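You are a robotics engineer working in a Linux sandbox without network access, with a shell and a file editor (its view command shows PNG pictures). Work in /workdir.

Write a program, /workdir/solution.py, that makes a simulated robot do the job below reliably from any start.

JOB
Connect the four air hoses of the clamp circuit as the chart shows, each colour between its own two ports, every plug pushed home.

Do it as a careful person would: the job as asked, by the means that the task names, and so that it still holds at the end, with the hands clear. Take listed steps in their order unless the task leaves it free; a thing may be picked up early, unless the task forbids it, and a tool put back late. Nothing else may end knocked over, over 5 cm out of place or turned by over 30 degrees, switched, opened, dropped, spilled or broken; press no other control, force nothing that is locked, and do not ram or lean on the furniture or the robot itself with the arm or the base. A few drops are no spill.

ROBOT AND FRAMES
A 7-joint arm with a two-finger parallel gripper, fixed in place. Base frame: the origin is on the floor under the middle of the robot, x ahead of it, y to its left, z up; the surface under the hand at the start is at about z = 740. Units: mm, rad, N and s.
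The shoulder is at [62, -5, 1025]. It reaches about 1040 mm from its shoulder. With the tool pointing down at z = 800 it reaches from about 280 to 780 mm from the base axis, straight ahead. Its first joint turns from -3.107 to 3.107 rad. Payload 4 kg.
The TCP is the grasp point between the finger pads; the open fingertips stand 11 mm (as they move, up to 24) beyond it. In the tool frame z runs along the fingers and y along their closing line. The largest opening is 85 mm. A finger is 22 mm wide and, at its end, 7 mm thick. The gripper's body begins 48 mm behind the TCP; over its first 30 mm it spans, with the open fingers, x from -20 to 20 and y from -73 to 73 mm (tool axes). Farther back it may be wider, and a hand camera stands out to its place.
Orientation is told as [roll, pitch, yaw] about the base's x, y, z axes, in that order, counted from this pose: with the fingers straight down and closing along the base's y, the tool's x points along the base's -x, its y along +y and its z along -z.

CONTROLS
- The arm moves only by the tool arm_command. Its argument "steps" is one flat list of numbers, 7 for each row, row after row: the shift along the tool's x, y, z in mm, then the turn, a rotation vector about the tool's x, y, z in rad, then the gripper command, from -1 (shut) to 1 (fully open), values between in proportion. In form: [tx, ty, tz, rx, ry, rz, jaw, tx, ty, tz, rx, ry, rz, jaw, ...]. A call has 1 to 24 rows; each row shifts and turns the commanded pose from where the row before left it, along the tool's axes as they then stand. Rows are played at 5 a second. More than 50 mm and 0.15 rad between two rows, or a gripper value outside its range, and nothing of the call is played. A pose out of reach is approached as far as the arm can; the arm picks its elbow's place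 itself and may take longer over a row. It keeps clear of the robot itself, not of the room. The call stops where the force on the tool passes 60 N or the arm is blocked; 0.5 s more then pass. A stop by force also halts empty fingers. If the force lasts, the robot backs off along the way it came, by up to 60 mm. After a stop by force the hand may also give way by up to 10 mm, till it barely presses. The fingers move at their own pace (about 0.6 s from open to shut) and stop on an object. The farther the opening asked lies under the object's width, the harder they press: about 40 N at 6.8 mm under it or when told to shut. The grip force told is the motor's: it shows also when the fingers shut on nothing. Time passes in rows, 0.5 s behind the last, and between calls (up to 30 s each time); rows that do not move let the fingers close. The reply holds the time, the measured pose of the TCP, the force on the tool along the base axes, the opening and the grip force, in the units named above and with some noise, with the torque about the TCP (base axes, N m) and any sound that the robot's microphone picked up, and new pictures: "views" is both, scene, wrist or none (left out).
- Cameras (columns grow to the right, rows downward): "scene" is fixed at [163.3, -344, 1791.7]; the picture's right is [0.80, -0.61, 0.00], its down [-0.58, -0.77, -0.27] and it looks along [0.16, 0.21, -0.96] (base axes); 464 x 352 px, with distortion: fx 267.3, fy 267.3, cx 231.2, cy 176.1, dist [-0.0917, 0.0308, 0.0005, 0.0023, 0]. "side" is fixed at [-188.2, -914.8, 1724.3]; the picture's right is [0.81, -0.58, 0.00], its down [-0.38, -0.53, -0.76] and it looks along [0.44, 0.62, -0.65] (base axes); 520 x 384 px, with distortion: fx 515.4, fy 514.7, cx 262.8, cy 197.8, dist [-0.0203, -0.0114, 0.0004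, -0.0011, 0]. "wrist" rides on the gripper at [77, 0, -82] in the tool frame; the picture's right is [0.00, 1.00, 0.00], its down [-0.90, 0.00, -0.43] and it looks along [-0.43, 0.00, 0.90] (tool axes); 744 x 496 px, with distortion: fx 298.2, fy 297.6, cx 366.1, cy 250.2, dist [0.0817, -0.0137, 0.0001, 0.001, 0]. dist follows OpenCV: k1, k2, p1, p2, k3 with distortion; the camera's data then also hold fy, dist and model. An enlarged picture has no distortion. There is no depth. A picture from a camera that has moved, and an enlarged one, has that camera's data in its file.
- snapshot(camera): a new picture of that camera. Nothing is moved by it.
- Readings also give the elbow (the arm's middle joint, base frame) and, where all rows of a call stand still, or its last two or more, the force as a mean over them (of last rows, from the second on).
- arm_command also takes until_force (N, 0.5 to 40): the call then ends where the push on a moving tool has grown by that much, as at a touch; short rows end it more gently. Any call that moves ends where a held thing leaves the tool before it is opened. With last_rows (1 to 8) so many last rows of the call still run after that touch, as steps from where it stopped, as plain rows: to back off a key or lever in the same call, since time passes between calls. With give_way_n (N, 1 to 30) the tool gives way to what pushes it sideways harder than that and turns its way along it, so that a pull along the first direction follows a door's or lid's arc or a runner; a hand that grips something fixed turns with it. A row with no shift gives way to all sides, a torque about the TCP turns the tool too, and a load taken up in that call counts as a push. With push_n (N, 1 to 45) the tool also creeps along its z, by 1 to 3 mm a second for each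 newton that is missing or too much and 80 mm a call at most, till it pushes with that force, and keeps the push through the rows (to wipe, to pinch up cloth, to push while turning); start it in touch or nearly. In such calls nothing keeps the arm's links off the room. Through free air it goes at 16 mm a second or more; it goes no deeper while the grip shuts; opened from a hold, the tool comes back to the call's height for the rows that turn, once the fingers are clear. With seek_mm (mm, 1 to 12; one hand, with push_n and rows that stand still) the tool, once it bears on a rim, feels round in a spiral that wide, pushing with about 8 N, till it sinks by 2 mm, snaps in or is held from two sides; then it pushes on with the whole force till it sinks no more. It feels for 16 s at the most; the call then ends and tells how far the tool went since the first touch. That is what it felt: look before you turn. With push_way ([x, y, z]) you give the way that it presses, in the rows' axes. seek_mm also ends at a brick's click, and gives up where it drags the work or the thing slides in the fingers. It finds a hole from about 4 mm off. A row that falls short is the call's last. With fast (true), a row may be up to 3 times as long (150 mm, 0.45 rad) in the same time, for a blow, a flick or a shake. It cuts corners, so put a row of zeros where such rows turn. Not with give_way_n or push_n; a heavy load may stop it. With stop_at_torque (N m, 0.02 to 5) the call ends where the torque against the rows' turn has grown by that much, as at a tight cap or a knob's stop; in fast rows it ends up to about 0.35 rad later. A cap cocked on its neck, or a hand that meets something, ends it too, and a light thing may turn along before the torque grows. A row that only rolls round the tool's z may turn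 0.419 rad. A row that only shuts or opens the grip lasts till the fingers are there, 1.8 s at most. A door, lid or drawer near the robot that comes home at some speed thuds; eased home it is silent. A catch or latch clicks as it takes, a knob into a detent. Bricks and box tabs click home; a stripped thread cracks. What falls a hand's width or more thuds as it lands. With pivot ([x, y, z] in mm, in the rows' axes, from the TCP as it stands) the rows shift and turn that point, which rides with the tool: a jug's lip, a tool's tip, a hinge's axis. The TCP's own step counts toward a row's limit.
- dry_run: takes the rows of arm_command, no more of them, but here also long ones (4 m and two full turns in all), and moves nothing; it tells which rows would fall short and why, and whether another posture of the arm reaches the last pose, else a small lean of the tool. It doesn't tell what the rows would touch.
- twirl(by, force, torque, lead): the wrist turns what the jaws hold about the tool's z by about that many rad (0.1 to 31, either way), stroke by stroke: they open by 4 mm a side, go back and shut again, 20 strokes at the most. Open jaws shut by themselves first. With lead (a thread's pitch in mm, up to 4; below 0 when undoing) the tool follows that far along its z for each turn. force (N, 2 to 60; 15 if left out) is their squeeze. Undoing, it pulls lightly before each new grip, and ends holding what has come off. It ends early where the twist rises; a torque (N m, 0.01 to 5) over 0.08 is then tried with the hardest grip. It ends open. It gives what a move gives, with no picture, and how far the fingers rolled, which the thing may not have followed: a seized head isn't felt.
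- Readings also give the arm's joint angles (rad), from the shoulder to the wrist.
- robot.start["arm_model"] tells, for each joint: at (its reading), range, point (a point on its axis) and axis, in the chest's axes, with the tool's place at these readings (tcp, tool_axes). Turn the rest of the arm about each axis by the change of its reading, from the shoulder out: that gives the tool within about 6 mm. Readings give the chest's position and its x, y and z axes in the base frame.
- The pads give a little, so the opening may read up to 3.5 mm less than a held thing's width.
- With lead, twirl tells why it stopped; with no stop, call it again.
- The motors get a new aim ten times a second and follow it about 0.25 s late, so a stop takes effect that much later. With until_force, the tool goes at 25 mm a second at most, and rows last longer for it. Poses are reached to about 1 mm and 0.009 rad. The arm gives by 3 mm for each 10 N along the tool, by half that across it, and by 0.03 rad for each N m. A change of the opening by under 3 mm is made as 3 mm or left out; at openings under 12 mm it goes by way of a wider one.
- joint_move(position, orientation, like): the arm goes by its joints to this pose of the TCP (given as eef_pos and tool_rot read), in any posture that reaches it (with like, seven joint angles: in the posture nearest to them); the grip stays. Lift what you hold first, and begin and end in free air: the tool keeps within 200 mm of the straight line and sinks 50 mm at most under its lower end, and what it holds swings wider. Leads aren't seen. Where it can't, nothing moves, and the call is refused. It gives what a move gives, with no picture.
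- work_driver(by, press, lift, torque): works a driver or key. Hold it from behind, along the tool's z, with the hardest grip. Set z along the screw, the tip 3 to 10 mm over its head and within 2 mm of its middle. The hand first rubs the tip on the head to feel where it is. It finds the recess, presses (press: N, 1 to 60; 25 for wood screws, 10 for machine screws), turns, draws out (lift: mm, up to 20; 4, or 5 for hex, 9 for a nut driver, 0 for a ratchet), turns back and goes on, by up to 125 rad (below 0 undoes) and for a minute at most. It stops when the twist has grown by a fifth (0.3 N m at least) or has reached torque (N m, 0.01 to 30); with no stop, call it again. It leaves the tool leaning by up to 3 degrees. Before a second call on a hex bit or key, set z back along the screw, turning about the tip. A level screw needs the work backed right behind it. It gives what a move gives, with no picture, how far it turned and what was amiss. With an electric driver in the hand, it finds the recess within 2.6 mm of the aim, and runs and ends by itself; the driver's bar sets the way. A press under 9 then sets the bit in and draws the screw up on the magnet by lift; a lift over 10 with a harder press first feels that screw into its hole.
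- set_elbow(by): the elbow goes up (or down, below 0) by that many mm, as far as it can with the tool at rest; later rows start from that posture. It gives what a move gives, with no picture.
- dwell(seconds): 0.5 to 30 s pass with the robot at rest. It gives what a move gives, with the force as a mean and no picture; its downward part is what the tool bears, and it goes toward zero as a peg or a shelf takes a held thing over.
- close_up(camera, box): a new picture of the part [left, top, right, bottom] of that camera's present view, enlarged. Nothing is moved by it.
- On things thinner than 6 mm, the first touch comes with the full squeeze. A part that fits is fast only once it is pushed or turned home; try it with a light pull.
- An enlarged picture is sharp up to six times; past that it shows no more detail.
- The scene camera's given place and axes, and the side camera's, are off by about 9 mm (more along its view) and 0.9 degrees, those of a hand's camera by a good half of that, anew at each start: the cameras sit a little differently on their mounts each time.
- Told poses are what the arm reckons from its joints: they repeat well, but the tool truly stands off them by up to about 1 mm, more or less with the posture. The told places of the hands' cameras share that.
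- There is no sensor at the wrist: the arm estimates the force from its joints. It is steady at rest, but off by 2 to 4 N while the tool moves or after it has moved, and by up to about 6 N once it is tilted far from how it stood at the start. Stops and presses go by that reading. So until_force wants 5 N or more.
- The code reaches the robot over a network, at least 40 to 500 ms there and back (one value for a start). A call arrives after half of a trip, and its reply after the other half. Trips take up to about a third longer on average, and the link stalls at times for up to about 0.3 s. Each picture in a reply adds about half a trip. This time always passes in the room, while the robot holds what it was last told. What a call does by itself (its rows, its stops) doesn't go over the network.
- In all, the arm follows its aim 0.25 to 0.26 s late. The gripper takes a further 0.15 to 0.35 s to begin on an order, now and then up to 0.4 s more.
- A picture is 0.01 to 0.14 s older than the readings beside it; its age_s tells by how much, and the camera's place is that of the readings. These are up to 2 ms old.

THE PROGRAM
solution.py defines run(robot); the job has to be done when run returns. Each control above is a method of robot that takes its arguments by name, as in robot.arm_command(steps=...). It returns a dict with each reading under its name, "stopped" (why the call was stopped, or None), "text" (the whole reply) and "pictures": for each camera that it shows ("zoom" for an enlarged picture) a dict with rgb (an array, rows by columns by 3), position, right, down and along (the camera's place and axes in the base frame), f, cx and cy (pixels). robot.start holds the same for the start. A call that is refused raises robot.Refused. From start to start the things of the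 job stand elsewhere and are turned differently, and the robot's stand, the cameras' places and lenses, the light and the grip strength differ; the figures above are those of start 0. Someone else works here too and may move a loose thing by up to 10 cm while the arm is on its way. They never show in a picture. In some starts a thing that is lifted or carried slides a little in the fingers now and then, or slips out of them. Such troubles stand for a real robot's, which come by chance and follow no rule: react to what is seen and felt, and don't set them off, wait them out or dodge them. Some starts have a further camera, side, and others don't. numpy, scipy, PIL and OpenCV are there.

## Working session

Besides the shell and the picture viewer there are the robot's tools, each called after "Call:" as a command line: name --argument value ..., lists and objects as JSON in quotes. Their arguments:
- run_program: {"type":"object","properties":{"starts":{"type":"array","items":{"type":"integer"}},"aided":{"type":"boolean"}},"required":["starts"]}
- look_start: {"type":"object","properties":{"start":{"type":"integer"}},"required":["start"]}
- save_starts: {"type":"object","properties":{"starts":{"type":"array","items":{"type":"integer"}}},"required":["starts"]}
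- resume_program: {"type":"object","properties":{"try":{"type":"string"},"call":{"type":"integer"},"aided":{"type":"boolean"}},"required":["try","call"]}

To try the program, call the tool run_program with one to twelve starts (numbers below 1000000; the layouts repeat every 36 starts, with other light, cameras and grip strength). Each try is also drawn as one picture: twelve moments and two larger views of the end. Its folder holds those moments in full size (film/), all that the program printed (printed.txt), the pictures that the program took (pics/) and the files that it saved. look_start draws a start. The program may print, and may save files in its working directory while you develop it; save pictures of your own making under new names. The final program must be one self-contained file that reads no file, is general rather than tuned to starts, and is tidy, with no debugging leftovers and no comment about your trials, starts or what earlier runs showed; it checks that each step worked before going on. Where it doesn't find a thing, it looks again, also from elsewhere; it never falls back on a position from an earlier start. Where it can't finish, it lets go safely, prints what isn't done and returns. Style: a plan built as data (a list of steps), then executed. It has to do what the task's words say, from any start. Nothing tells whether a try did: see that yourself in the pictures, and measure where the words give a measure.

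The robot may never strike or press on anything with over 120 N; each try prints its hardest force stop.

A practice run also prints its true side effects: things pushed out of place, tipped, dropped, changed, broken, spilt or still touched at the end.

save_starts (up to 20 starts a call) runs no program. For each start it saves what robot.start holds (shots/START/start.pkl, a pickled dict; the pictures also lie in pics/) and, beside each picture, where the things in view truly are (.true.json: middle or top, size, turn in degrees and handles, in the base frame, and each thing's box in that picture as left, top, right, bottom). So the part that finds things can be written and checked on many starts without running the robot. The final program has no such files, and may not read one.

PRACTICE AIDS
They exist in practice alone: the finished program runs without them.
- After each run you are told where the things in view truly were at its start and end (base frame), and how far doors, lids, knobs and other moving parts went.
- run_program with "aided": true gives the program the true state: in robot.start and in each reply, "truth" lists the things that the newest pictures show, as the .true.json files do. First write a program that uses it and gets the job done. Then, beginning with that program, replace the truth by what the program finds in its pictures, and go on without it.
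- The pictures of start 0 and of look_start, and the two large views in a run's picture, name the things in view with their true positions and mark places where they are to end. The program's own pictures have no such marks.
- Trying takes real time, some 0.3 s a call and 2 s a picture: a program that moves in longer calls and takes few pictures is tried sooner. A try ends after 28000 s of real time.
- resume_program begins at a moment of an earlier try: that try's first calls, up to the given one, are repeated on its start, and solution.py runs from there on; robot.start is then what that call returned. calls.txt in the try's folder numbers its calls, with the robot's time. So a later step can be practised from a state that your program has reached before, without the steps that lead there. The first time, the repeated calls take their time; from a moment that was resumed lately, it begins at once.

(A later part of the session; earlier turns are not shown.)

```bash
cd /workdir; cat src/d_room.py src/e_arm.py
```

```text
# ------------------------------------------------------------------ room for the hand
PAD_HALF = 11.0
GRIP_OPENING, HOLD_OPENING, RELEASE_OPENING, WIDE_OPENING = 30.0, 15.0, 26.0, 85.0


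def fingertip(opening):
    """How far the fingertips stand beyond the TCP."""
    return 24.2 - 57.15 + np.sqrt(57.15 ** 2 - (opening / 2 - 5) ** 2)


def hand_boxes(opening):
    """The hand as boxes in the tool frame; the first four are the fingers."""
    half, tip = opening / 2, fingertip(opening)
    paired = [((-PAD_HALF, PAD_HALF), (half, half + 7.5), (tip - 36, tip)),
              ((-7, 7), (half + 7.5, half + 14), (tip - 36, tip - 6)),
              ((-15, 15), (half + 1, half + 35), (-30, tip - 36)),
              ((-19, 19), (9, 50 + 0.6 * half), (-48, -30))]
    boxes = [(x, tuple(sorted(sign * np.array(y))), z) for x, y, z in paired for sign in (1, -1)]
    return boxes + [((-20, 20), (-63 - 0.24 * half, 63 + 0.24 * half), (-78, -48)),
                    ((-20, 20), (-46, 46), (-97, -78)),
                    ((-38, 38), (-18, 18), (-270, -97)), ((-29, 29), (-29, 29), (-270, -97)),
                    ((-18, 18), (-38, 38), (-270, -97)),
                    ((-54, -30), (-18, 18), (-122, -80)),
                    ((37, 70), (-6, 6), (-128, -103)), ((63, 101), (-18, 18), (-122, -82)),
                    ((35, 79), (-46, 46), (-168, -136))]


def skin(boxes, spacing):
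    """Points all over the boxes' faces."""
    points = []
    for box in boxes:
        lines = [np.linspace(low, high, int(np.ceil((high - low) / spacing)) + 1) for low, high in box]
        grid = np.array(list(itertools.product(*lines)))
        points.append(grid[((grid == grid.min(axis=0)) | (grid == grid.max(axis=0))).any(axis=1)])
    return np.concatenate(points)


@functools.cache
def hand_skin(opening):
    boxes = hand_boxes(opening)
    return skin(boxes[:4], 6), skin(boxes[4:], 15)


def box_distance(points, box):
    low, high = np.array(box, float).T
    out = np.maximum(low - points, points - high)
    return np.linalg.norm(out.clip(0), axis=-1) + out.max(axis=-1).clip(None, 0)


def rod_distance(points, a, b):
    share = ((points - a) @ (b - a) / np.sum((b - a) ** 2)).clip(0, 1)
    return np.linalg.norm(points - a - share[..., None] * (b - a), axis=-1)


class Room:
    """What the hand has to keep clear of."""

    REACH = 40.0                          # distances are told up to this

    def __init__(self, board, ports, column):
        self.board, self.ports, self.column = board, ports, column
        self.bench = board[2, 3]
        self.seated = {}                  # port name -> colour
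        self.loose = []                   # plugs lying about, other than the one wanted
        self.hoses = np.zeros((0, 3))     # points on the other hoses

    def home(self, port):
        """A plug as it stands when it is home in this port."""
        return Plug(self.ports[port] + SLEEVE_HALF * UP, -UP)

    def is_open(self, point):
        """Whether this place is on the bench and not hidden by the chart."""
        x, y, _ = carried(inverse(self.board), point)
        on_chart = x > CHART_FOOT[0] and CHART_SPAN[0] - 40 < y < CHART_SPAN[1] + 40
        return BENCH[0][0] - 30 < x < BENCH[0][1] and BENCH[1][0] < y < BENCH[1][1] and not on_chart

    def settled(self, plug):
        """The plug laid flat on the bench if it was measured nearly so."""
        if abs(plug.middle[2] - self.bench - SLEEVE_RADIUS) > 2 or abs(plug.axis[2]) > 0.17:
            return plug
        return Plug(np.r_[plug.middle[:2], self.bench + SLEEVE_RADIUS], plug.axis * [1, 1, 0])

    def distance(self, points, bench=True):
        """From each point to the nearest solid thing."""
        local = carried(inverse(self.board), points)
        nearest = np.minimum(self.REACH, local[..., 2]) if bench else np.full(local.shape[:-1], self.REACH)
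        slope = np.subtract(CHART_TOP, CHART_FOOT)
        along, out = unit(slope), unit([-slope[1], slope[0]])
        side = local[..., ::2] - CHART_FOOT
        on_chart = np.stack([side @ along, local[..., 1], side @ out], axis=-1)
        nearest = np.minimum(nearest, box_distance(on_chart, ((0, np.hypot(*slope)), CHART_SPAN, (-60, 0))))
        nearest = np.minimum(nearest, rod_distance(points, self.column * [1, 1, 0], self.column) - 75)
        low = local[..., 2] < 100 + self.REACH
        found, inside, outside = nearest[low], local[low], points[low]
        for box in BLOCKS:
            found = np.minimum(found, box_distance(inside, box))
        for plug in self.loose + [self.home(port) for port in self.seated]:
            found = np.minimum(found, rod_distance(outside, plug.at(-17), plug.at(19)) - SLEEVE_RADIUS)
        nearest[low] = found
        return nearest

    def clearance(self, poses, opening):
        """For each tool pose, how far the fingers (bench aside) and the rest are from solid things."""
        fingers, rest = (np.einsum("nij,kj->nki", poses[:, :3, :3], points) + poses[:, None, :3, 3]
                         for points in hand_skin(opening))
        under = fingers[..., 2].min(axis=1) < self.bench - 0.5
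        return np.where(under, -1, self.distance(fingers, False).min(axis=1)), self.distance(rest).min(axis=1)

    def brushing(self, poses, opening):
        """For each tool pose, how many points of the other hoses the fingers and the rest meet."""
        local = np.einsum("nji,nkj->nki", poses[:, :3, :3], self.hoses - poses[:, None, :3, 3])
        boxes = hand_boxes(opening)
        grasp = ((-PAD_HALF, PAD_HALF), (-opening / 2 - 8, opening / 2 + 8), (-12, fingertip(opening)))
        rest = np.min([box_distance(local, box) for box in boxes[4:]], axis=0)
        return (box_distance(local, grasp) < 3).sum(axis=1), (rest < 2).sum(axis=1)

    def arm_clearance(self, places):
        """How far forearm and wrist are from solid things, from the joints' places."""
        shares = np.linspace(0, 1, 5)[:, None]
        points = np.concatenate([places[:, None, a] + shares * (places[:, None, b] - places[:, None, a])
                                 for a, b in ((3, 5), (5, 6))], axis=1)
        around = 52 * np.concatenate([np.eye(3), -np.eye(3), unit(corners([(-1, 1)] * 3))])
        return self.distance(points[:, :, None] + around).min(axis=(1, 2))


# ------------------------------------------------------------------ moving and looking
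SWIVELS = np.array([0.0, 0.45, -0.45, 0.9, -0.9])
SIGHT = unit([-0.2, 0.0, 1.0])            # tool frame: the middle of what the camera sees past the fingers


class Arm:
    """The robot's controls in terms of poses."""

    def __init__(self, robot):
        self.robot, self.reading = robot, robot.start
        self.joints = Kinematics(robot.start)
        self.opening = WIDE_OPENING
        self.fix = np.eye(4)
        first = View(robot.start["pictures"]["wrist"])
        self.mount, self.picture_size = inverse(self.tool) @ first.told, first.size
        self.lens = robot.start["pictures"]["wrist"]

    @property
    def tool(self):
        return tool_pose(self.reading)

    @property
    def q(self):
        return np.array(self.reading["joint angles"], float)

    @property
    def force(self):
        return np.array(self.reading["contact_force"], float)

    def play(self, rows, **options):
        jaw = float(np.clip(2 * self.opening / WIDE_OPENING - 1, -1, 1))
        self.reading = self.robot.arm_command(steps=[float(x) for row in rows for x in (*row, jaw)], **options)
        return self.reading

    def grip(self, opening):
        self.opening = opening
        self.play(np.zeros((1, 6)))

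    def heard(self, sound):
        return any(line.startswith("heard") and sound in line for line in self.reading["text"].splitlines())

    def row(self, shift):
        """The row for a shift that is given in the base frame."""
        return np.r_[shift @ self.tool[:3, :3], 0, 0, 0]

    def rows_to(self, poses):
        before = np.concatenate([self.tool[None], poses[:-1]])
        back = before[:, :3, :3].transpose(0, 2, 1)
        return np.hstack([np.einsum("nij,nj->ni", back, poses[:, :3, 3] - before[:, :3, 3]),
                          turn_of(back @ poses[:, :3, :3])])

    def move(self, *way, stride=30.0, touch=None):
        """Through these poses by rows. Tells whether the tool got there; touch (N) ends it early."""
        options = {"until_force": touch} if touch else {}
        steps = cut_up([self.tool, *way], stride, min(0.141, stride / 200))
        for part in np.array_split(steps, -(-len(steps) // 20)):
            part = np.concatenate([cut_up([self.tool, part[0]], 48, 0.145), part[1:]])
            self.play([*self.rows_to(part), np.zeros(6)], **options)
            far, turned = gap(self.tool, part[-1])
            if self.reading["stopped"] or far > 6 or turned > 0.06:
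                return False
        return True

    def settle(self, goal):
        """Takes up what the last move fell short by."""
        for _ in range(2):
            far, turned = gap(self.tool, goal)
            if far < 0.35 and turned < 0.008 or not self.move(goal):
                return

    def swing(self, q):
        """To this posture by the joints; by rows along the same way if that is refused."""
        goal = self.joints.forward(q[None])[0][0]
        try:
            self.reading = self.robot.joint_move(
                position=goal[:3, 3].tolist(), like=q.tolist(),
                orientation=Rotation.from_matrix(goal[:3, :3] @ TOOL_DOWN).as_euler("xyz").tolist())
        except self.robot.Refused:
            return self.move(*self.joints.forward(np.linspace(self.q, q, 12)[1:])[0])
        return not self.reading["stopped"] and gap(self.tool, goal)[0] < 10

    def look(self):
        return View(self.robot.snapshot(camera="wrist")["pictures"]["wrist"], self.fix)

    def look_closely(self, point, radius):
        """An enlarged picture of what lies within this radius of the point."""
        view = View(self.lens)
        view.camera = self.tool @ self.mount @ self.fix
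        half = np.array([1.5, 1.0]) * max(42.0, radius * view.f[0] / view.depth(point))
        half = np.minimum(half, self.picture_size / 2)
        middle = view.pixels(point).clip(half, self.picture_size - half)
        box = [int(x) for x in (*(middle - half), *(middle + half))]
        return View(self.robot.close_up(camera="wrist", box=box)["pictures"]["zoom"], self.fix)

    def tool_in(self, view):
        """The tool's pose when this picture was taken."""
        return view.told @ inverse(self.mount)

    def sight_pose(self, target, direction, distance, roll):
        """The tool pose that looks at the target along this direction; roll is where the picture's top lies."""
        direction = unit(direction)
        top = across(direction, heading(roll))
        axes = (np.stack([top, np.cross(direction, top), direction], axis=1)
                @ np.stack([np.cross([0, 1, 0], SIGHT), [0, 1, 0], SIGHT]))
        return pose(axes, target - distance * direction - axes @ self.mount[:3, 3])
```

```bash
cd /workdir; cat src/f_plan.py
```

```text
# ------------------------------------------------------------------ planning
HOVER, HIGH = 32.0, 110.0                 # the last look before a grasp; the way down to it
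LEAN_COSTS = {35: 0.0, 45: 0.1, 55: 0.6, 70: 0.2, 90: 0.0, 110: 0.2}   # degrees between fingers and plug
SEATING_LEANS = (35, 45, 55)
AZIMUTHS = np.radians(np.arange(-180, 180, 15))
HANG = 250.0                              # how far a free plug hangs under its upright mate
LANES = (-105.0, 185.0)                   # board frame x of the free bench before and behind the board
SPOTS = [*itertools.product(LANES, range(-420, 330, 45)),
         *itertools.product((-50, 5, 60, 115), (-420, -375, -330, 235, 280, 325))]
OVER_PORT = 45.0                          # a carried plug arrives this far over its home


def held_plug(lean, bite):
    """A plug in the tool frame whose axis passes this far inside the pads' leading corner."""
    sin, cos = np.sin(np.radians(lean)), np.cos(np.radians(lean))
    axis, inward = np.array([sin, 0, cos]), np.array([cos, 0, -sin])
    on_axis = np.array([-np.copysign(PAD_HALF, cos), 0, fingertip(HOLD_OPENING)]) + bite * inward
    on_pads = bite * abs(cos) / -sin, min(bite * sin / abs(cos), (2 * PAD_HALF - bite * abs(cos)) / sin)
    return Plug(on_axis + (np.sign(cos) * np.mean(on_pads) + 2 * (lean in SEATING_LEANS)) * axis, axis)


def pose_holding(held, plug, side):
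    """The tool pose that puts the held plug here, with the camera to this side of it."""
    inward = across(held.axis, np.array([held.axis[2], 0, -held.axis[0]]))
    side = across(plug.axis, side)
    axes = (np.stack([plug.axis, side, np.cross(plug.axis, side)], axis=1)
            @ np.stack([held.axis, inward, np.cross(held.axis, inward)]))
    return pose(axes, plug.middle - axes @ held.middle)


class Grasp:
    """A way to take a plug: held is the plug in the tool frame, side where the camera is."""

    def __init__(self, plug, lean, bite, side):
        self.plug, self.side, self.held = plug, side, held_plug(lean, bite)
        self.tool = pose_holding(self.held, plug, side)
        self.cost = 0.05 * (10 - bite) + LEAN_COSTS[lean] + 0.5 * abs(self.tool[2, 1])
        self.q = self.q_high = None


def raised(poses, height):
    poses = np.array(poses)
    poses[..., 2, 3] += height
    return poses


def backed(tools, distance):
    """Tool poses drawn back upwards in the plane between the fingers."""
    tools = np.array(tools)
    closing = tools[..., :3, 1]
    tools[..., :3, 3] += distance * unit(UP - closing * closing[..., 2:])
    return tools


def workable_grasps(room, joints, grasps):
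    """Those of the grasps that are free and in reach, one for each posture, cheapest first."""
    grasps = [g for g in grasps if g.tool[2, 2] < -0.45 and abs(g.tool[2, 1]) < 0.7]
    tools = np.array([g.tool for g in grasps]).reshape(-1, 4, 4)
    for back, opening in ((0, GRIP_OPENING), (0, HOLD_OPENING), (14, GRIP_OPENING), (HOVER, GRIP_OPENING),
                          (65, GRIP_OPENING)):
        if not grasps:
            return []
        fingers, rest = room.clearance(backed(tools, back), opening)
        pinched, brushed = room.brushing(backed(tools, back), opening)
        for g, *values in zip(grasps, fingers, rest, pinched, brushed):
            g.cost += (0.1 * max(0, 5 - values[0]) + 0.04 * max(0, 12 - values[1])
                       + 0.15 * min(values[2], 6) + 0.02 * min(values[3], 20))
        free = (fingers > 0.5) & (rest > 4)
        grasps, tools = [g for g, ok in zip(grasps, free) if ok], tools[free]
    found = []
    ways = raised(np.repeat(backed(tools, HOVER)[:, None], 4, axis=1), np.linspace(0, HIGH, 4))
    for swivel in SWIVELS if grasps else []:
        low, margin = joints.solve(tools, swivel)
        trail, on_the_way = joints.follow(low, ways)
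        margin = np.minimum(margin, on_the_way)
        free = (margin > 0.08) & (room.arm_clearance(joints.forward(low)[1]) > 8)
        for i in np.nonzero(free)[0]:
            g = copy.copy(grasps[i])
            g.q, g.q_high = low[i], trail[i, -1]
            g.cost += 0.3 * abs(swivel) + 3 * max(0, 0.3 - margin[i])
            found.append(g)
    return sorted(found, key=lambda g: g.cost)


def find_grasps(room, joints, plug, leans):
    top = across(plug.axis)
    rolls = np.radians(np.arange(-180, 180, 15))
    sides = np.cos(rolls)[:, None] * top + np.sin(rolls)[:, None] * np.cross(plug.axis, top)
    return workable_grasps(room, joints, [Grasp(plug, lean, bite, side)
                                          for lean in leans for side in sides for bite in (7.0, 10.0)])


def seat_costs(room, held, port, azimuths):
    """What it costs to push the held plug home with the hand on these sides (inf: no room)."""
    tools = np.array([pose_holding(held, room.home(port), heading(a)) for a in azimuths])
    cost = np.zeros(len(tools))
    for height, back, opening in ((-2, 0, HOLD_OPENING), (0, 0, RELEASE_OPENING), (0, 25, RELEASE_OPENING),
                                  (25, 0, HOLD_OPENING)):
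        poses = raised(tools, height)
        poses[:, :3, 3] -= back * poses[:, :3, 2]
        fingers, rest = room.clearance(poses, opening)
        pinched, brushed = room.brushing(poses, opening)
        cost += 0.06 * (12 - rest).clip(0) + 0.15 * pinched.clip(0, 6) + 0.03 * brushed.clip(0, 20)
        cost[(fingers < -4) | (rest < 5)] = np.inf
    return cost


def azimuth_of(tool, held):
    """To which side of the plug the hand is once the plug is stood upright the shortest way."""
    stand = Rotation.align_vectors([-UP], [tool[:3, :3] @ held.axis])[0].as_matrix()
    back = -stand @ tool[:3, 2]
    return np.arctan2(back[1], back[0])


def carry_way(tool, held, stations, swing, count=5):
    """Tool poses that take the held plug through the stations.

    A station is a place for the plug, how far it is upright by then and how far it is swung."""
    plug = held.moved(tool)
    stand = Rotation.align_vectors([-UP], [plug.axis])[0].as_rotvec()
    table = np.array([[*plug.middle, 0, 0]] + [[*place, upright, swung] for place, upright, swung in stations])
    table = np.concatenate([np.linspace(a, b, count + 1)[1:] for a, b in zip(table, table[1:])])
    way = np.tile(np.eye(4), (len(table), 1, 1))
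    way[:, :3, :3] = turn(table[:, 4:] * swing * UP) @ turn(table[:, 3:4] * stand) @ tool[:3, :3]
    way[:, :3, 3] = table[:, :3] - way[:, :3, :3] @ held.middle
    return way


def first_workable(room, joints, options):
    """Of (cost, posture, way, ...) the cheapest that the arm can follow without touching anything."""
    options = sorted(options, key=lambda option: option[0])
    for start in range(0, min(len(options), 2000), 100):
        batch = options[start:start + 100]
        ways = np.array([option[2]() for option in batch])
        trails, margins = joints.follow(np.array([option[1] for option in batch]), ways)
        for i in np.argsort([option[0] + 3 * max(0, 0.3 - m) for option, m in zip(batch, margins)]):
            if margins[i] < 0.08:
                continue
            fingers, rest = room.clearance(ways[i, 2:-3], HOLD_OPENING)
            if fingers.min() > 1 and rest.min() > 5 and room.arm_clearance(joints.forward(trails[i])[1]).min() > 8:
                return (ways[i], *batch[i][3:])
    return None


def plan_seating(room, joints, grasps, routes):
    """The cheapest (way, grasp, port) that takes a plug by a route to the route's port.

    A route is (cost, port, stations), the stations being a function of the plug."""
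    options, costs = [], {}
    for grasp in grasps[:14]:
        start = azimuth_of(grasp.tool, grasp.held)
        for cost, port, stations in routes:
            key = (port, *grasp.held.middle)
            if key not in costs:
                costs[key] = seat_costs(room, grasp.held, port, AZIMUTHS)
            for azimuth, seating in zip(AZIMUTHS, costs[key]):
                short = wrap(azimuth - start)
                for swing in (short, short - np.copysign(2 * np.pi, short)):
                    if np.isfinite(seating) and abs(swing) < 4:
                        way = functools.partial(carry_way, grasp.tool, grasp.held, stations(grasp.plug), swing)
                        options.append((grasp.cost + cost + seating + 0.15 * abs(swing), grasp.q, way, grasp, port))
    return first_workable(room, joints, options)


def arrival(room, port):
    """The last stations of every carry: over the port, and home."""
    home = room.home(port).middle
    return [(home + 110 * UP, 1, 1), (home + OVER_PORT * UP, 1, 1), (home, 1, 1)]


def tethered_route(room, port):
    """For a plug whose mate is home: up, across and down."""
    def stations(plug):
        return [(plug.middle + 45 * UP, 0, 0), (np.r_[plug.middle[:2], room.bench + 130], 0.3, 0),
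                (np.r_[(plug.middle[:2] + room.ports[port][:2]) / 2, room.bench + 190], 0.8, 0.5)] + arrival(room, port)
    return 0.0, port, stations


def lying(room, x, y, angle):
    """A plug that lies on the bench, from its place and heading in the board frame."""
    return Plug([x, y, SLEEVE_RADIUS], heading(angle)).moved(room.board)


def ease(room, joints, plugs):
    """For each of these plugs, the cost of the best plain leaning grasp (inf: none)."""
    costs = {id(plug): np.inf for plug in plugs}
    for g in workable_grasps(room, joints, [Grasp(plug, lean, 7.0, UP) for plug in plugs for lean in (35, 45)]):
        costs[id(g.plug)] = min(costs[id(g.plug)], g.cost)
    return np.array(list(costs.values()))


def laying_stations(room, port, down, along, early, swung, plug):
    """Up till the mate hangs free (early: how far along by then), down with it, and off along the lane."""
    start = np.r_[plug.middle[:2], room.bench]
    return [(plug.middle + 45 * UP, 0, 0), (start + 0.3 * early * (down - start) + 200 * UP, 0.4, 0.2 * swung),
            (start + early * (down - start) + (HANG + 90) * UP, 0.8, swung), (down + (HANG + 90) * UP, 1, 0.9),
            (down + HANG * UP, 1, 1), (along + 150 * UP, 1, 1)] + arrival(room, port)


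def laying_routes(room, joints, ports):
    """For a free hose: routes on which its other plug is laid out along the board, easy to take."""
    routes = []
    for port, lane, sign in itertools.product(ports, LANES, (1, -1)):
        x, y = PORTS[port]
        if abs(lane - x) > 135:
            continue
        spot = y + sign * 125
        mates = [lying(room, lane + dx, spot, sign * np.pi / 2 + turned) for dx in (-20, 20) for turned in (-0.4, 0, 0.4)]
        room.seated[port] = None
        cost = ease(room, joints, mates).clip(0, 3).mean()
        del room.seated[port]
        strip = carried(room.board, [[lane, spot + sign * 130, 0], [lane, spot - sign * 100, 0]])
        cost += 0.02 * min(50, np.sum(rod_distance(room.hoses, *strip) < 50))
        down, along = carried(room.board, [[lane, spot + sign * 40, 0], [lane, spot - sign * 200, 0]])

        for extra, early, swung in ((0, 0, 0), (0.1, 0, 0.6), (0.3, 0.5, 0.6)):
            routes.append((cost + extra, port, functools.partial(laying_stations, room, port, down, along, early, swung)))
    return routes


def plan_shift(room, joints, grasps, anchor):
    """The cheapest (way, grasp) that lays a plug where it is easy to take; anchor is its mate's port."""
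    spots = [lying(room, x, y, angle) for x, y in SPOTS for angle in np.radians(np.arange(0, 360, 30))]
    if anchor is not None:
        reach = [spot.at(FERRULE_END) - anchor for spot in spots]
        spots = [spot for spot, way in zip(spots, reach) if np.linalg.norm(way) < 190 and unit(way) @ spot.axis > -0.2]
    else:
        spots = [spot for spot in spots if min(spot.off(g.plug)[0] for g in grasps) < 260]
    middles = np.array([spot.middle for spot in spots]).reshape(-1, 3)
    spots = [spot for spot, free in zip(spots, room.distance(middles, False)) if free >= room.REACH]
    costs = ease(room, joints, spots)
    options = []
    for spot, cost in zip(spots, costs):
        beside = [c for other, c in zip(spots, costs) if other.off(spot)[0] < 1 and other.off(spot)[1] < 0.6]
        cost += np.mean(np.minimum(beside, 3)) + 0.03 * min(30, np.sum(rod_distance(room.hoses, spot.at(-90), spot.at(30)) < 35))
        for g in grasps[:8] if np.isfinite(cost) else []:
            far, turned = g.plug.off(spot)
            way = functools.partial(shift_way, room, g, spot)
            options.append((g.cost + cost + far / 300 + 0.25 * turned, g.q, way, g))
    return first_workable(room, joints, options)


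def shift_way(room, grasp, spot):
    """Tool poses that lift the held plug and lay it on the spot, stem first."""
    level = Rotation.align_vectors([unit(grasp.plug.axis * [1, 1, 0])], [grasp.plug.axis])[0].as_matrix()
    swing = wrap(np.arctan2(*spot.axis[1::-1]) - np.arctan2(*grasp.plug.axis[1::-1]))
    axes = turn(swing * UP) @ level @ grasp.tool[:3, :3]
    laid = pose(axes, spot.middle - axes @ grasp.held.middle)
    way = [grasp.tool, backed(grasp.tool, 45), raised(grasp.tool, 125), shifted(laid, 125 * UP - 50 * spot.axis),
           raised(laid, 30), raised(laid, 1.5)]
    return np.concatenate([between(A, B, np.arange(1, 6) / 5) for A, B in zip(way, way[1:])])
```

```bash
cd /workdir; cat src/g_job.py
```

```text
# ------------------------------------------------------------------ the job
PUSH_LIMIT = 48.0


class Job:
    """The steps of the job and what is known about the bench."""

    def __init__(self, robot):
        self.arm = Arm(robot)
        self.joints = self.arm.joints
        self.column = self.joints.points[1]
        self.room = None
        self.trail = []                   # tool poses since the last pick
        self.hints = {}                   # colour -> where its loose plugs were last

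    # ---- getting about
    def travel(self, q, exactly=True):
        """Over the things on the bench to this posture."""
        arm, room = self.arm, self.room
        count = 2 + int(np.abs(q - arm.q).max() / 0.12)
        line = self.joints.forward(np.linspace(arm.q, q, count))[0]
        line[0] = arm.tool
        for height in (200, 170, 140) if room else ():
            over = line.copy()
            over[:, 2, 3] = over[:, 2, 3].clip(room.bench + height)
            way = cut_up([line[0], *over, line[-1]], 45, 0.14)
            trail, margin = self.joints.follow(arm.q[None], way[None])
            if (margin[0] > min(0.02, self.joints.margin(arm.q) - 0.02) and np.abs(trail[0, -1] - q).max() < 1.3
                    and np.min(room.clearance(way[2::2], arm.opening), initial=99) > 15
                    and room.arm_clearance(self.joints.forward(trail[0])[1]).min() > 8):
                arm.move(*way, stride=46)
                break
        if gap(arm.tool, line[-1])[0] > 10 or np.abs(arm.q - q).max() > (0.15 if exactly else 0.7):
            if not arm.swing(q):
                raise Trouble("the arm did not get where it was sent")

    def go_to_see(self, target, lean, distance, roll=None):
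        """Brings the camera to look at the target, leaning from straight down. Tells whether it can."""
        outward = np.arctan2(*(target - self.column)[1::-1])
        rolls = (outward if roll is None else roll) + np.array([0, 0.4, -0.4, 0.9, -0.9])
        for share in (1.0, 0.7, 0.4):
            direction = unit(share * np.r_[lean, 0] - UP)
            goals = np.array([self.arm.sight_pose(target, direction, distance, r) for r in rolls])
            if self.room and self.room.seated:
                goals[:, :3, 3] += np.outer((self.room.bench + 190 - goals[:, 2, 3]).clip(0), direction / direction[2])
            options = []
            for swivel in SWIVELS:
                q, margin = self.joints.solve(goals, swivel)
                cost = np.abs(rolls - rolls[0]) + abs(swivel) + 3 * (0.3 - margin).clip(0)
                options += [(cost[i], i, q[i]) for i in np.nonzero(margin > 0.08)[0]]
            for _, i, q in sorted(options, key=lambda option: option[0]):
                if not self.room or np.min(self.room.clearance(goals[i:i + 1], self.arm.opening)) > 25:
                    self.travel(q, exactly=False)
                    return True
        return False

    # ---- the board
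    def survey(self):
        """Finds the board and calibrates the hand camera on its ports."""
        bearing = 0.5 * np.arctan2(*self.arm.tool[1::-1, 3]) - 0.2
        for turned, radius in itertools.product((0, -0.6, 0.6, -1.2, 1.2), (460, 600)):
            self.room = None
            if not self.go_to_see(radius * heading(bearing + turned) + BENCH_Z * UP, (0, 0), 400):
                continue
            views = [self.arm.look()]
            board, count = match_board(ring_places(views[0], BENCH_Z + PORT_HEIGHT))
            if count >= 5 and self.measure_board(board, views):
                return
        raise Trouble("the board was not found")

    def measure_board(self, board, views):
        self.room = Room(board, {}, self.column)
        yaw = np.arctan2(board[1, 0], board[0, 0])
        for place, lean, distance, roll in SURVEY_VIEWS:
            if self.go_to_see(carried(board, place), board[:2, :2] @ lean, distance, yaw + roll):
                views.append(self.arm.look())
        result = calibrate(views, board)
        if result is None:
            return False
        self.arm.fix, board, ports = result
        self.room = Room(board, ports, self.column)
        for view in views:
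            view.camera = view.told @ self.arm.fix
        for colour in HUES:
            self.take_hint(colour, views[::-1])
        return True

    # ---- finding plugs
    def take_hint(self, colour, views):
        """Notes where the first of the views that shows loose plugs of this colour has them."""
        room = self.room
        seated = [room.home(port).middle for port in room.seated]
        for view in views:
            pixels = Tint(view, colour, room.board).blobs(room.bench + 10)
            pixels = [p for p in pixels if all(np.linalg.norm(p - view.pixels(s)) * view.depth(s) / view.f[0] > 13 for s in seated)]
            places = [p for p in (view.at_height(pixels, room.bench + 10) if pixels else []) if room.is_open(p)]
            if places:
                self.hints[colour] = np.mean([p for p in places if np.linalg.norm(p - places[0]) < 150], axis=0)
                return True
        return False

    def views_round(self, target):
        """Three enlarged pictures of the target from different sides."""
        out = (target - self.column)[:2]
        outward = np.arctan2(out[1], out[0])
        views = []
        for angle in (2.1, 0, -2.1):
            lean = unit(out) * np.clip((np.linalg.norm(out) - 520) / 800, -0.3, 0.3) + 0.33 * heading(outward + angle)[:2]
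            if self.go_to_see(target, lean, 300):
                views.append(self.arm.look_closely(target, 150))
        return views

    def loose_plugs(self, tints):
        room = self.room
        plugs = [plug for plug in find_plugs(tints, room.board)
                 if all(plug.off(room.home(port))[0] > 10 for port in room.seated)]
        return [room.settled(plug) for plug in plugs]

    def locate(self, colour):
        """The loose plugs of this colour and the pictures' tints; the room learns what lies round them."""
        room = self.room
        for search in [None, None, *SEARCH_VIEWS]:
            if search is not None:
                if not (self.go_to_see(carried(room.board, search), (0, 0), 420)
                        and self.take_hint(colour, [self.arm.look()])):
                    continue
            if colour not in self.hints:
                continue
            target = self.hints.pop(colour)
            views = self.views_round(target)
            if len(views) < 2:
                continue
            tints = {name: [Tint(view, name, room.board) for view in views] for name in HUES}
            plugs = self.loose_plugs(tints[colour])[:2]
            if plugs:
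                self.hints[colour] = np.mean([plug.middle for plug in plugs], axis=0)
                room.loose = [plug for name in HUES if name != colour for plug in self.loose_plugs(tints[name])]
                cloud = np.concatenate([hose_points(tints[name], room.board) for name in HUES])
                for plug in plugs:
                    cloud = cloud[rod_distance(cloud, plug.at(-45), plug.at(20)) > 14]
                room.hoses = cloud
                return plugs, tints[colour]
            if search is None:
                self.take_hint(colour, views)
        raise Trouble(f"no loose {colour} plug was found")

    def grasps_of(self, plugs, leans):
        room, others, grasps = self.room, self.room.loose, []
        for plug in plugs:
            room.loose = others + [mate for mate in plugs if mate is not plug]
            grasps += find_grasps(room, self.joints, plug, leans)
        room.loose = others
        return sorted(grasps, key=lambda g: g.cost)

    # ---- handling a plug
    def pick(self, colour, grasp, tints):
        """Takes the plug, after a last look from just over it."""
        arm, room = self.arm, self.room
        arm.opening = GRIP_OPENING
        self.travel(grasp.q_high)
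        if not arm.move(backed(grasp.tool, HOVER), stride=25):
            raise Trouble("the way down to the plug is blocked")
        close = Tint(arm.look_closely(grasp.plug.middle, 35), colour, room.board)
        plug, _ = fit_sleeve(grasp.plug, [*tints, close, close], (3, 1.5, 1))
        if agreement(plug, close) < 0.4 or plug.off(grasp.plug)[0] > 5:
            raise Trouble("the plug is no longer where it was")
        goal = pose_holding(grasp.held, room.settled(plug), grasp.side)
        arm.move(backed(goal, 14))
        arm.move(goal, stride=5, touch=10)
        if gap(arm.tool, goal)[0] > 4:
            raise Trouble("the fingers met something on the way down")
        arm.grip(0)
        self.trail = [arm.tool]
        self.check_grip()

    def holding(self):
        return self.arm.opening == 0 and 12.5 < self.arm.reading["grip_width"] < 17

    def check_grip(self):
        if not self.holding():
            raise Trouble("the plug is not between the fingers")

    def carry(self, colour, held, way):
        """Along the way; self.trail keeps it for the way back."""
        for part in np.array_split(way, -(-len(way) // 8)):
            arrived = self.arm.move(*part, stride=28)
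            self.hints[colour] = np.r_[carried(self.arm.tool, held.middle)[:2], self.room.bench + 10]
            self.check_grip()
            if not arrived:
                raise Trouble("the carry was stopped")
            self.trail += list(part)

    def look_at_held(self, colour, held):
        """The plug in the tool frame, measured; and the picture."""
        self.check_grip()
        view = self.arm.look_closely(carried(self.arm.tool, held.at(14)), 42)
        tool, tint = self.arm.tool_in(view), Tint(view, colour, self.room.board)

        held = measure_held(held, tool, tint)
        if held is None:
            raise Trouble("the plug is not seen between the fingers")
        return held, view

    def bore_in(self, view, port):
        """The port's place, moved onto the line on which the picture shows its bore."""
        place = self.room.ports[port]
        pixel = bore_pixel(view, brass(view), place, 3)
        if pixel is None:
            return place
        ray = view.rays([pixel])[0]
        return view.eye + ray * ((place - view.eye) @ ray)

    def press(self, held, bore):
        """Pushes straight down, taking out side forces. Tells whether it snapped and how deep the stem got."""
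        arm, rest = self.arm, self.arm.force
        load, snapped = np.zeros(3), False
        for _ in range(24):
            step = np.r_[0.25 * load[:2], -4 if load[2] < 20 else -2]
            arm.play([arm.row(step / 2)] * 2 + [np.zeros(6)])
            load, snapped = arm.force - rest, arm.heard("snap")
            depth = bore[2] - carried(arm.tool, held.at(STEM_END))[2]
            missed = (load[2] > 12 and depth < 1) or (load[2] > 28 and depth < 4)
            if snapped or missed or load[2] > PUSH_LIMIT or depth > STEM_LENGTH + 2.5 or arm.reading["stopped"]:
                break
        for _ in range(3):
            if abs(load[2]) > 4:
                arm.play([arm.row(load * [0.15, 0.15, 0.55] / 2)] * 2 + [np.zeros(6)])
                load = arm.force - rest
        return snapped, depth

    def seat(self, colour, port, held):
        """From over the port: aims the stem at the bore and pushes the plug in."""
        arm, side = self.arm, -self.arm.tool[:3, 2]
        nominal, bore = held, self.room.ports[port]

        def stem_at(place):
            return pose_holding(held, Plug(place + STEM_END * UP, -UP), side)

        held, _ = self.look_at_held(colour, nominal)
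        arm.move(stem_at(bore + 7 * UP), stride=12, touch=10)
        towards = unit(side * [1, 1, 0])
        for further, aside in ((0, 0), (0, 0), (2.5, 0), (-2.5, 0), (0, 2), (0, -2), (5, 0), (-5, 0)):
            if further == aside == 0:
                held, view = self.look_at_held(colour, nominal)
                bore = self.bore_in(view, port)
            aim = bore + further * towards + aside * np.cross(UP, towards) + 3 * UP
            for _ in range(3):
                if np.linalg.norm(carried(arm.tool, held.at(STEM_END)) - aim) > 0.8:
                    arm.move(stem_at(aim))
            snapped, depth = self.press(held, bore)
            self.check_grip()
            if snapped or 4 < depth < STEM_LENGTH + 2.5:
                self.trail = []
                return self.push_home(colour, port, nominal, snapped)
            arm.move(stem_at(bore + 7 * UP), stride=12)
        raise Trouble("the stem did not find the bore")

    def push_home(self, colour, port, nominal, snapped):
        """With the stem in the bore: takes a new grip and pushes till the plug is home, then lets go."""
        arm, room, side = self.arm, self.room, -self.arm.tool[:3, 2]
        home = room.home(port)
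        for _ in range(3):
            if snapped:
                break
            held, _ = self.look_at_held(colour, nominal)
            short = carried(arm.tool, held.middle)[2] - home.middle[2]
            if snapped := short < 1.3:
                break
            arm.grip(RELEASE_OPENING)
            arm.move(raised(pose_holding(nominal, home, side), min(short, 7)))
            arm.grip(0)
            self.check_grip()
            snapped, _ = self.press(nominal, room.ports[port])
        self.let_go()
        if not snapped:
            self.hints[colour] = home.middle
            raise Trouble("the plug did not snap home")
        room.seated[port] = colour

    def let_go(self):
        """Opens the fingers a little and draws them back."""
        arm = self.arm
        arm.grip(RELEASE_OPENING)
        away = shifted(arm.tool, -45 * arm.tool[:3, 2])
        arm.move(away, stride=12)
        arm.move(raised(away, max(0, self.room.bench + 190 - away[2, 3])))

    def lay_down(self, goal):
        self.arm.move(goal, stride=6, touch=8)
        self.arm.grip(GRIP_OPENING)
        self.arm.move(backed(self.arm.tool, 60), raised(self.arm.tool, 150))

    def recover(self, colour):
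        """Takes a held plug back to where it lay, and lifts the hand."""
        arm = self.arm
        if self.holding() and self.trail:
            if arm.move(*self.trail[:0:-1], backed(self.trail[0], 25)):
                self.hints[colour] = self.trail[0][:3, 3]
                self.lay_down(raised(self.trail[0], 1))
        arm.grip(GRIP_OPENING)
        self.trail = []
        arm.move(backed(arm.tool, 25), raised(arm.tool, max(30, self.room.bench + 190 - arm.tool[2, 3])), stride=15)

    def fit_one(self, colour, ports):
        """Brings a plug of this colour home in one of the ports, or to a better place for that."""
        room = self.room
        free = [port for port in ports if port not in room.seated]
        anchor = None if len(free) == 2 else room.home(next(p for p in ports if p not in free)).at(FERRULE_END)
        plugs, tints = self.locate(colour)
        grasps = self.grasps_of(plugs, SEATING_LEANS)
        routes = grasps and (laying_routes(room, self.joints, free) if anchor is None else [tethered_route(room, free[0])])
        if plan := plan_seating(room, self.joints, grasps, routes):
            way, grasp, port = plan
            self.pick(colour, grasp, tints)
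            self.carry(colour, grasp.held, way[2:-5])
            if anchor is None:
                self.hints[colour] = np.r_[carried(way[24], grasp.held.middle)[:2], room.bench + 10]
            self.seat(colour, port, grasp.held)
        elif (grasps := self.grasps_of(plugs, LEAN_COSTS)) and (plan := plan_shift(room, self.joints, grasps, anchor)):
            way, grasp = plan
            self.pick(colour, grasp, tints)
            self.carry(colour, grasp.held, way[2:-4])
            self.hints[colour] = carried(way[-1], grasp.held.middle)
            self.lay_down(way[-1])
        else:
            raise Trouble("no plug lies where it can be taken")

    def connect(self, colour, *ports):
        for _ in range(8):
            try:
                self.fit_one(colour, ports)
            except Trouble as trouble:
                print(f"{colour} hose: {trouble}")
                self.recover(colour)
            if all(port in self.room.seated for port in ports):
                return
        raise Trouble(f"the {colour} hose is not connected")


# Looks at the board: place and lean in the board frame, the camera's distance and roll.
SURVEY_VIEWS = [((40, -40, 58), (0, 0), 230, 0), ((40, -40, 58), (0, 0.5), 230, 1.5), ((40, -40, 58), (0.5, 0), 230, 0),
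                ((40, -40, 58), (0, -0.5), 230, -1.5), ((0, 220, 0), (0.1, 0), 360, 0), ((0, -320, 0), (0.1, 0), 360, 0)]
SEARCH_VIEWS = [(0, -50, 0), (0, -350, 0), (0, 250, 0), (150, -50, 0), (100, -500, 0), (100, 380, 0)]

PLAN = [(Job.survey,),
        (Job.connect, "yellow", "OUT", "PUSH"),
        (Job.connect, "blue", "AIR", "P"),
        (Job.connect, "green", "B", "PULL"),
        (Job.connect, "red", "A", "IN")]


def run(robot):
    job = Job(robot)
    for step, *arguments in PLAN:
        try:
            step(job, *arguments)
        except Trouble as trouble:
            print(f"Not done: {trouble}.")
            return
```

```bash
cd /workdir; cat src/dev.py; cat dv.py; cat mont.py; cat show.sh; cat src/x1.py; ls runs | tail -8; cat t10.py
```

```text
# ================= development hooks =================
import pickle, time as _time
np.set_printoptions(precision=1, suppress=True, linewidth=200)
LOG = open('log.txt', 'w') if __import__('os').path.basename(__import__('os').getcwd()) != 'workdir' else None
TXT = open('texts.txt', 'w') if LOG else None
def log(*a):
    if LOG: print(*a, file=LOG, flush=True)
class Spy:
    def __init__(s, r): s.r = r; s.start = r.start; s.Refused = r.Refused; s.n = 0; s.truth = []; s.pic = None; s.peak = 0
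    def __getattr__(s, name):
        f = getattr(s.r, name)
        def call(**k):
            s.n += 1
            try: o = f(**k)
            except s.Refused as e:
                log(s.n, 'REFUSED', name, str(e)[:150]); raise
            if o.get('truth') is not None:
                t = o['truth']; s.truth = t['things'] if isinstance(t, dict) else t
            if name in ('close_up', 'snapshot'): s.pic = o['pictures']
            if LOG: print('#%d' % s.n, name, {a: b for a, b in k.items() if a != 'steps'}, len(k.get('steps', [])) // 7, o['text'].replace('\n', ' | '), file=TXT, flush=True)
            if o.get('contact_force'): s.peak = max(getattr(s, 'peak', 0), o['contact_force'][2])
            extra = [l for l in o['text'].split('\n') if l.startswith('heard')]
            if o.get('stopped') or (extra and extra != ['heard: snap']) or 'push_n' in k or VERBOSE[0]:
                log('   #%d' % s.n, name, {a: b for a, b in k.items() if a in ('until_force', 'push_n', 'seek_mm')}, 'stopped:', (o.get('stopped') or '')[:70], extra, o.get('eef_pos'), 'F', o.get('contact_force'), 'w', o.get('grip_width'))
            return o
        return call
VERBOSE = [0]
def B(job, p): return carried(inverse(job.room.board), p)
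def BP(job, p):
    q = p.moved(inverse(job.room.board)); return f"{q.middle} h{np.degrees(np.arctan2(q.axis[1], q.axis[0])):.0f} t{np.degrees(np.arcsin(q.axis[2])):.0f}"
def true_plugs(job, colour): return [x for x in job.arm.robot.truth if x['name'] == colour + ' hose plug']
def err(job, colour, p):
    t = true_plugs(job, colour)
    if not t: return ''
    x = min(t, key=lambda x: np.linalg.norm(p.middle - x['centre']))
    return f"err {p.at(1.5) - x['centre']} tilt {x['tilt']}"
def hook(cls, name, before=None, after=None):
    f = getattr(cls, name)
    def g(self, *a, **k):
        if before: before(self, *a, **k)
        try: r = f(self, *a, **k)
        except Trouble as e:
            log('   #%d TROUBLE in' % (self.arm.robot.n if hasattr(self, 'arm') else 0), name, e); raise
        if after: after(self, r, *a, **k)
        return r
    setattr(cls, name, g)
def N(job): return '#%d %.0fs' % (job.arm.robot.n, job.arm.reading['time_s'])
hook(Job, 'measure_board', after=lambda j, r, *a: log(N(j), r, 'board', j.room.board[:3, 3], np.degrees(np.arctan2(j.room.board[1, 0], j.room.board[0, 0])).round(1), 'fix', j.arm.fix[:3, 3], {c: B(j, h)[:2].round() for c, h in j.hints.items()}))
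def _loc(j, r, c):
    log(N(j), 'locate', c, [BP(j, p) + ' ' + err(j, c, p) for p in r[0]], 'others', len(j.room.loose), 'cloud', len(j.room.hoses))
    pickle.dump(dict(room=j.room.__dict__, plugs=[p.__dict__ for p in r[0]], colour=c, q=j.arm.q, fix=j.arm.fix, hints=j.hints, loose=[p.__dict__ for p in j.room.loose]) | dict(room={k: v for k, v in j.room.__dict__.items() if k != 'loose'}), open('loc%03d.pkl' % j.arm.robot.n, 'wb'))
hook(Job, 'locate', after=_loc)
hook(Job, 'pick', before=lambda j, c, g, t: log(N(j), 'pick', BP(j, g.plug), 'lean %.0f cost %.2f' % (np.degrees(np.arctan2(g.held.axis[0], g.held.axis[2])), g.cost), 'roll %.2f' % g.tool[2, 1], g.q.round(1)),
     after=lambda j, r, *a: log(N(j), ' picked w', j.arm.reading['grip_width'], 'F', j.arm.force))
def _held(j, r, c, h):
    p = r[0].moved(j.arm.tool_in(r[1]))
    log(N(j), ' held', r[0].middle, 'd', r[0].middle - h.middle, 'lean %.1f' % np.degrees(np.arctan2(r[0].axis[0], r[0].axis[2])), err(j, c, p))
hook(Job, 'look_at_held', after=_held)
def _seat0(j, c, port, h):
    VERBOSE[0] = SEAT_VERBOSE
    b = j.room.board[:3, :3].T @ -j.arm.tool[:3, 2]
    log(N(j), 'seat', c, port, 'az %.0f' % np.degrees(np.arctan2(b[1], b[0])), j.arm.q.round(1))
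def _seat1(j, r, c, port, h):
    VERBOSE[0] = 0; log(N(j), ' seated')
SEAT_VERBOSE = 0
hook(Job, 'seat', before=_seat0, after=_seat1)
def _p0(j, *a): j.arm.robot.peak = 0
hook(Job, 'press', before=_p0, after=lambda j, r, *a: log(N(j), ' press', r[0], 'depth %.1f peak %.0f' % (r[1], j.arm.robot.peak)))
hook(Job, 'lay_down', after=lambda j, r, g: log(N(j), 'laid at', B(j, g[:3, 3])))
def _rec(j, c): VERBOSE[0] = 0
hook(Job, 'recover', before=_rec)
for _n in ('fit_one', 'carry', 'travel'): hook(Job, _n)
def resumed(robot, run_dir, loc, start):
    """A Job as it stood at a locate of an earlier try."""
    spy = Spy(robot); first = pickle.load(open(f'/workdir/shots/{start}/start.pkl', 'rb')); now = spy.start
    spy.start = first; job = Job(spy); spy.start = now
    d = pickle.load(open(f'/workdir/{run_dir}/loc{loc:03d}.pkl', 'rb'))
    job.room = Room.__new__(Room); job.room.__dict__.update(d['room']); job.room.loose = []
    job.arm.fix = d['fix']; job.hints = d.get('hints', {})
    job.arm.reading = now if now.get('eef_pos') else spy.dwell(seconds=0.5)
    w = job.arm.reading['grip_width']; job.arm.opening = 0 if w < 18 else w
    return job
_run = run
def run(robot):
    spy = Spy(robot); t = _time.process_time()
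    try: _run(spy)
    except Exception:
        import traceback; log(traceback.format_exc()[-900:]); print('CRASH, see log')
    for cam in ('scene', 'side'):
        try: spy.snapshot(camera=cam)
        except spy.Refused: pass
    log('calls', spy.n, 'cpu', round(_time.process_time() - t))
import json,cv2,pickle,glob,numpy as np
from core import *
from mont import mont
np.set_printoptions(precision=2,suppress=True,linewidth=200)
def pic(f):
    j=json.load(open(f[:-4]+'.json')); j['rgb']=cv2.imread(f)[:,:,::-1]; return j
def loadloc(f):
    d=pickle.load(open(f,'rb')); r=Room.__new__(Room); r.__dict__.update(d['room']); mk=lambda p:Plug(p['middle'],p['axis'])
    r.loose=[mk(p) for p in d['loose']]; d['plugs']=[mk(p) for p in d['plugs']]; d['room']=r; return d
def draw(view,plug,im=None,col=(255,0,255)):
    im=np.ascontiguousarray(view.rgb[:,:,::-1].clip(0,255).astype(np.uint8)) if im is None else im
    for p in view.pixels(np.r_[outline(plug,view.eye)[0],plug.at(np.array([26.,-23]))]): cv2.circle(im,tuple(int(round(x)) for x in p),1,col,-1)
    return im
def mount_of(run):
    st=View(pic(run+'/pics/000_wrist.png')); return st
import cv2, numpy as np, sys
def mont(files, cols, out, scale=1.0, labels=None):
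    ims=[]
    for i,f in enumerate(files):
        im=cv2.imread(f) if isinstance(f,str) else f.copy()
        if scale!=1: im=cv2.resize(im,None,fx=scale,fy=scale,interpolation=cv2.INTER_AREA if scale<1 else cv2.INTER_CUBIC)
        if labels: cv2.putText(im,str(labels[i]),(4,18),0,0.6,(0,255,255),2)
        ims.append(im)
    h=max(i.shape[0] for i in ims); w=max(i.shape[1] for i in ims)
    rows=(len(ims)+cols-1)//cols
    M=np.zeros((rows*h,cols*w,3),np.uint8)
    for k,im in enumerate(ims):
        r,c=divmod(k,cols); M[r*h:r*h+im.shape[0],c*w:c*w+im.shape[1]]=im
    cv2.imwrite(out,M)
#!/bin/bash
# show.sh dir : compact log
grep -v -E "TROUBLE in (fit_one|travel)|  held | picked |  seated" $1/log.txt | sed -E 's/ +/ /g; s/\[ /[/g; s/ tilt 90//g; s/stopped: stopped in row/stop/; s/arm_command//' | cut -c1-${2:-170}
exec(open('/workdir/src/dev.py').read())
def run(robot):
    job=resumed(robot,'runs/011_start1',23,1); arm,room=job.arm,job.room
    held=held_plug(35,7); side=-arm.tool[:3,2]; d=unit(side*[1,1,0]); l=np.cross(UP,d); port=room.ports['OUT']
    arm.move(raised(pose_holding(held,room.home('OUT'),side),19),stride=12)
    held,view=job.look_at_held('yellow',held_plug(35,7))
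    def tip():
        t=carried(arm.tool,held.at(26))-port; return np.array([t@d,t@l,t[2]]).round(1)
    arm.move(pose_holding(held,Plug(port+29*UP,-UP),side)); f0=arm.force
    def show(tag):
        F=arm.force-f0; log(tag,tip(),'F',np.array([F@d,F@l,F[2]]),'w',arm.reading['grip_width'],arm.heard('snap'),arm.reading['stopped'],'tilt',np.degrees(arm.tool[:2,:3]@held.axis))
    for k in range(20):
        load=arm.force-f0
        if load[2]>54: break
        step=min(4 if load[2]<25 else 2,(55-load[2])/1.7)
        arm.play([arm.row(np.r_[0.25*load[:2],-step]/2)]*2+[np.zeros(6)]); show(k)
        if arm.heard('snap'): break
    log(arm.reading['text'])
    for k in range(2):
        load=arm.force-f0; arm.play([arm.row(load*[.25,.25,.55]/2)]*2+[np.zeros(6)]); show('relieve')
    arm.grip(26); show('open')
    v=arm.look_closely(port+15*UP,45); log(true_plugs(job,'yellow'))
013_start1
014_start1
015_start1
015_start14
015_start6
016_start1
016_start14
016_start6
import pickle,time,numpy as np
from core import *
np.set_printoptions(precision=1,suppress=True,linewidth=170)
C=dict(yellow=('OUT','PUSH'),blue=('AIR','P'),green=('B','PULL'),red=('A','IN'))
for s in (1,6,14,18):
    d=pickle.load(open(f'runs/010_start{s}/survey.pkl','rb')); fix,board,ports=d['res']
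    st=pickle.load(open(f'shots/{s}/start.pkl','rb')); K=Kinematics(st)
    room=Room(board,ports,K.points[1])
    views=[View(p,fix) for p in d['raw'][1:]]
    print(s,board[:3,3])
    for col in C:
        side=1 if col in('red','green') else -1
        vs=[v for v in views if abs(carried(inverse(board),v.at_height([[366,200]],740)[0])[1]-(290 if side>0 else -390))<60]
        pl=[room.settled(p) for p in find_plugs([Tint(v,col,board) for v in vs],board)]
        t0=time.time()
        g=sorted(sum([find_grasps(room,K,p,SEATING_LEANS) for p in pl],[]),key=lambda g:g.cost)
        routes=laying_routes(room,K,C[col])
        o=f'  {col} routes '+str([(r[1],round(float(r[0]),2)) for r in routes[::3]])
        plan=plan_seating(room,K,g,routes)
        if plan:
            b=board[:3,:3].T@-plan[0][-1][:3,2]
            o+=f' -> {plan[2]} az {np.degrees(np.arctan2(b[1],b[0])):.0f}'
        elif pl:
            g=sorted(sum([find_grasps(room,K,p,LEAN_COSTS) for p in pl],[]),key=lambda g:g.cost)
            plan=plan_shift(room,K,g,None) if g else None
            if plan:
                p=plan[1].held.moved(inverse(board)@plan[0][-1]); p0=plan[1].plug.moved(inverse(board)); o+=f' shift {p0.middle} {p0.axis} -> {p.middle} {p.axis}'
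        print(o,f'{time.time()-t0:.1f}s')
        for p in C[col]: room.seated[p]=col
```

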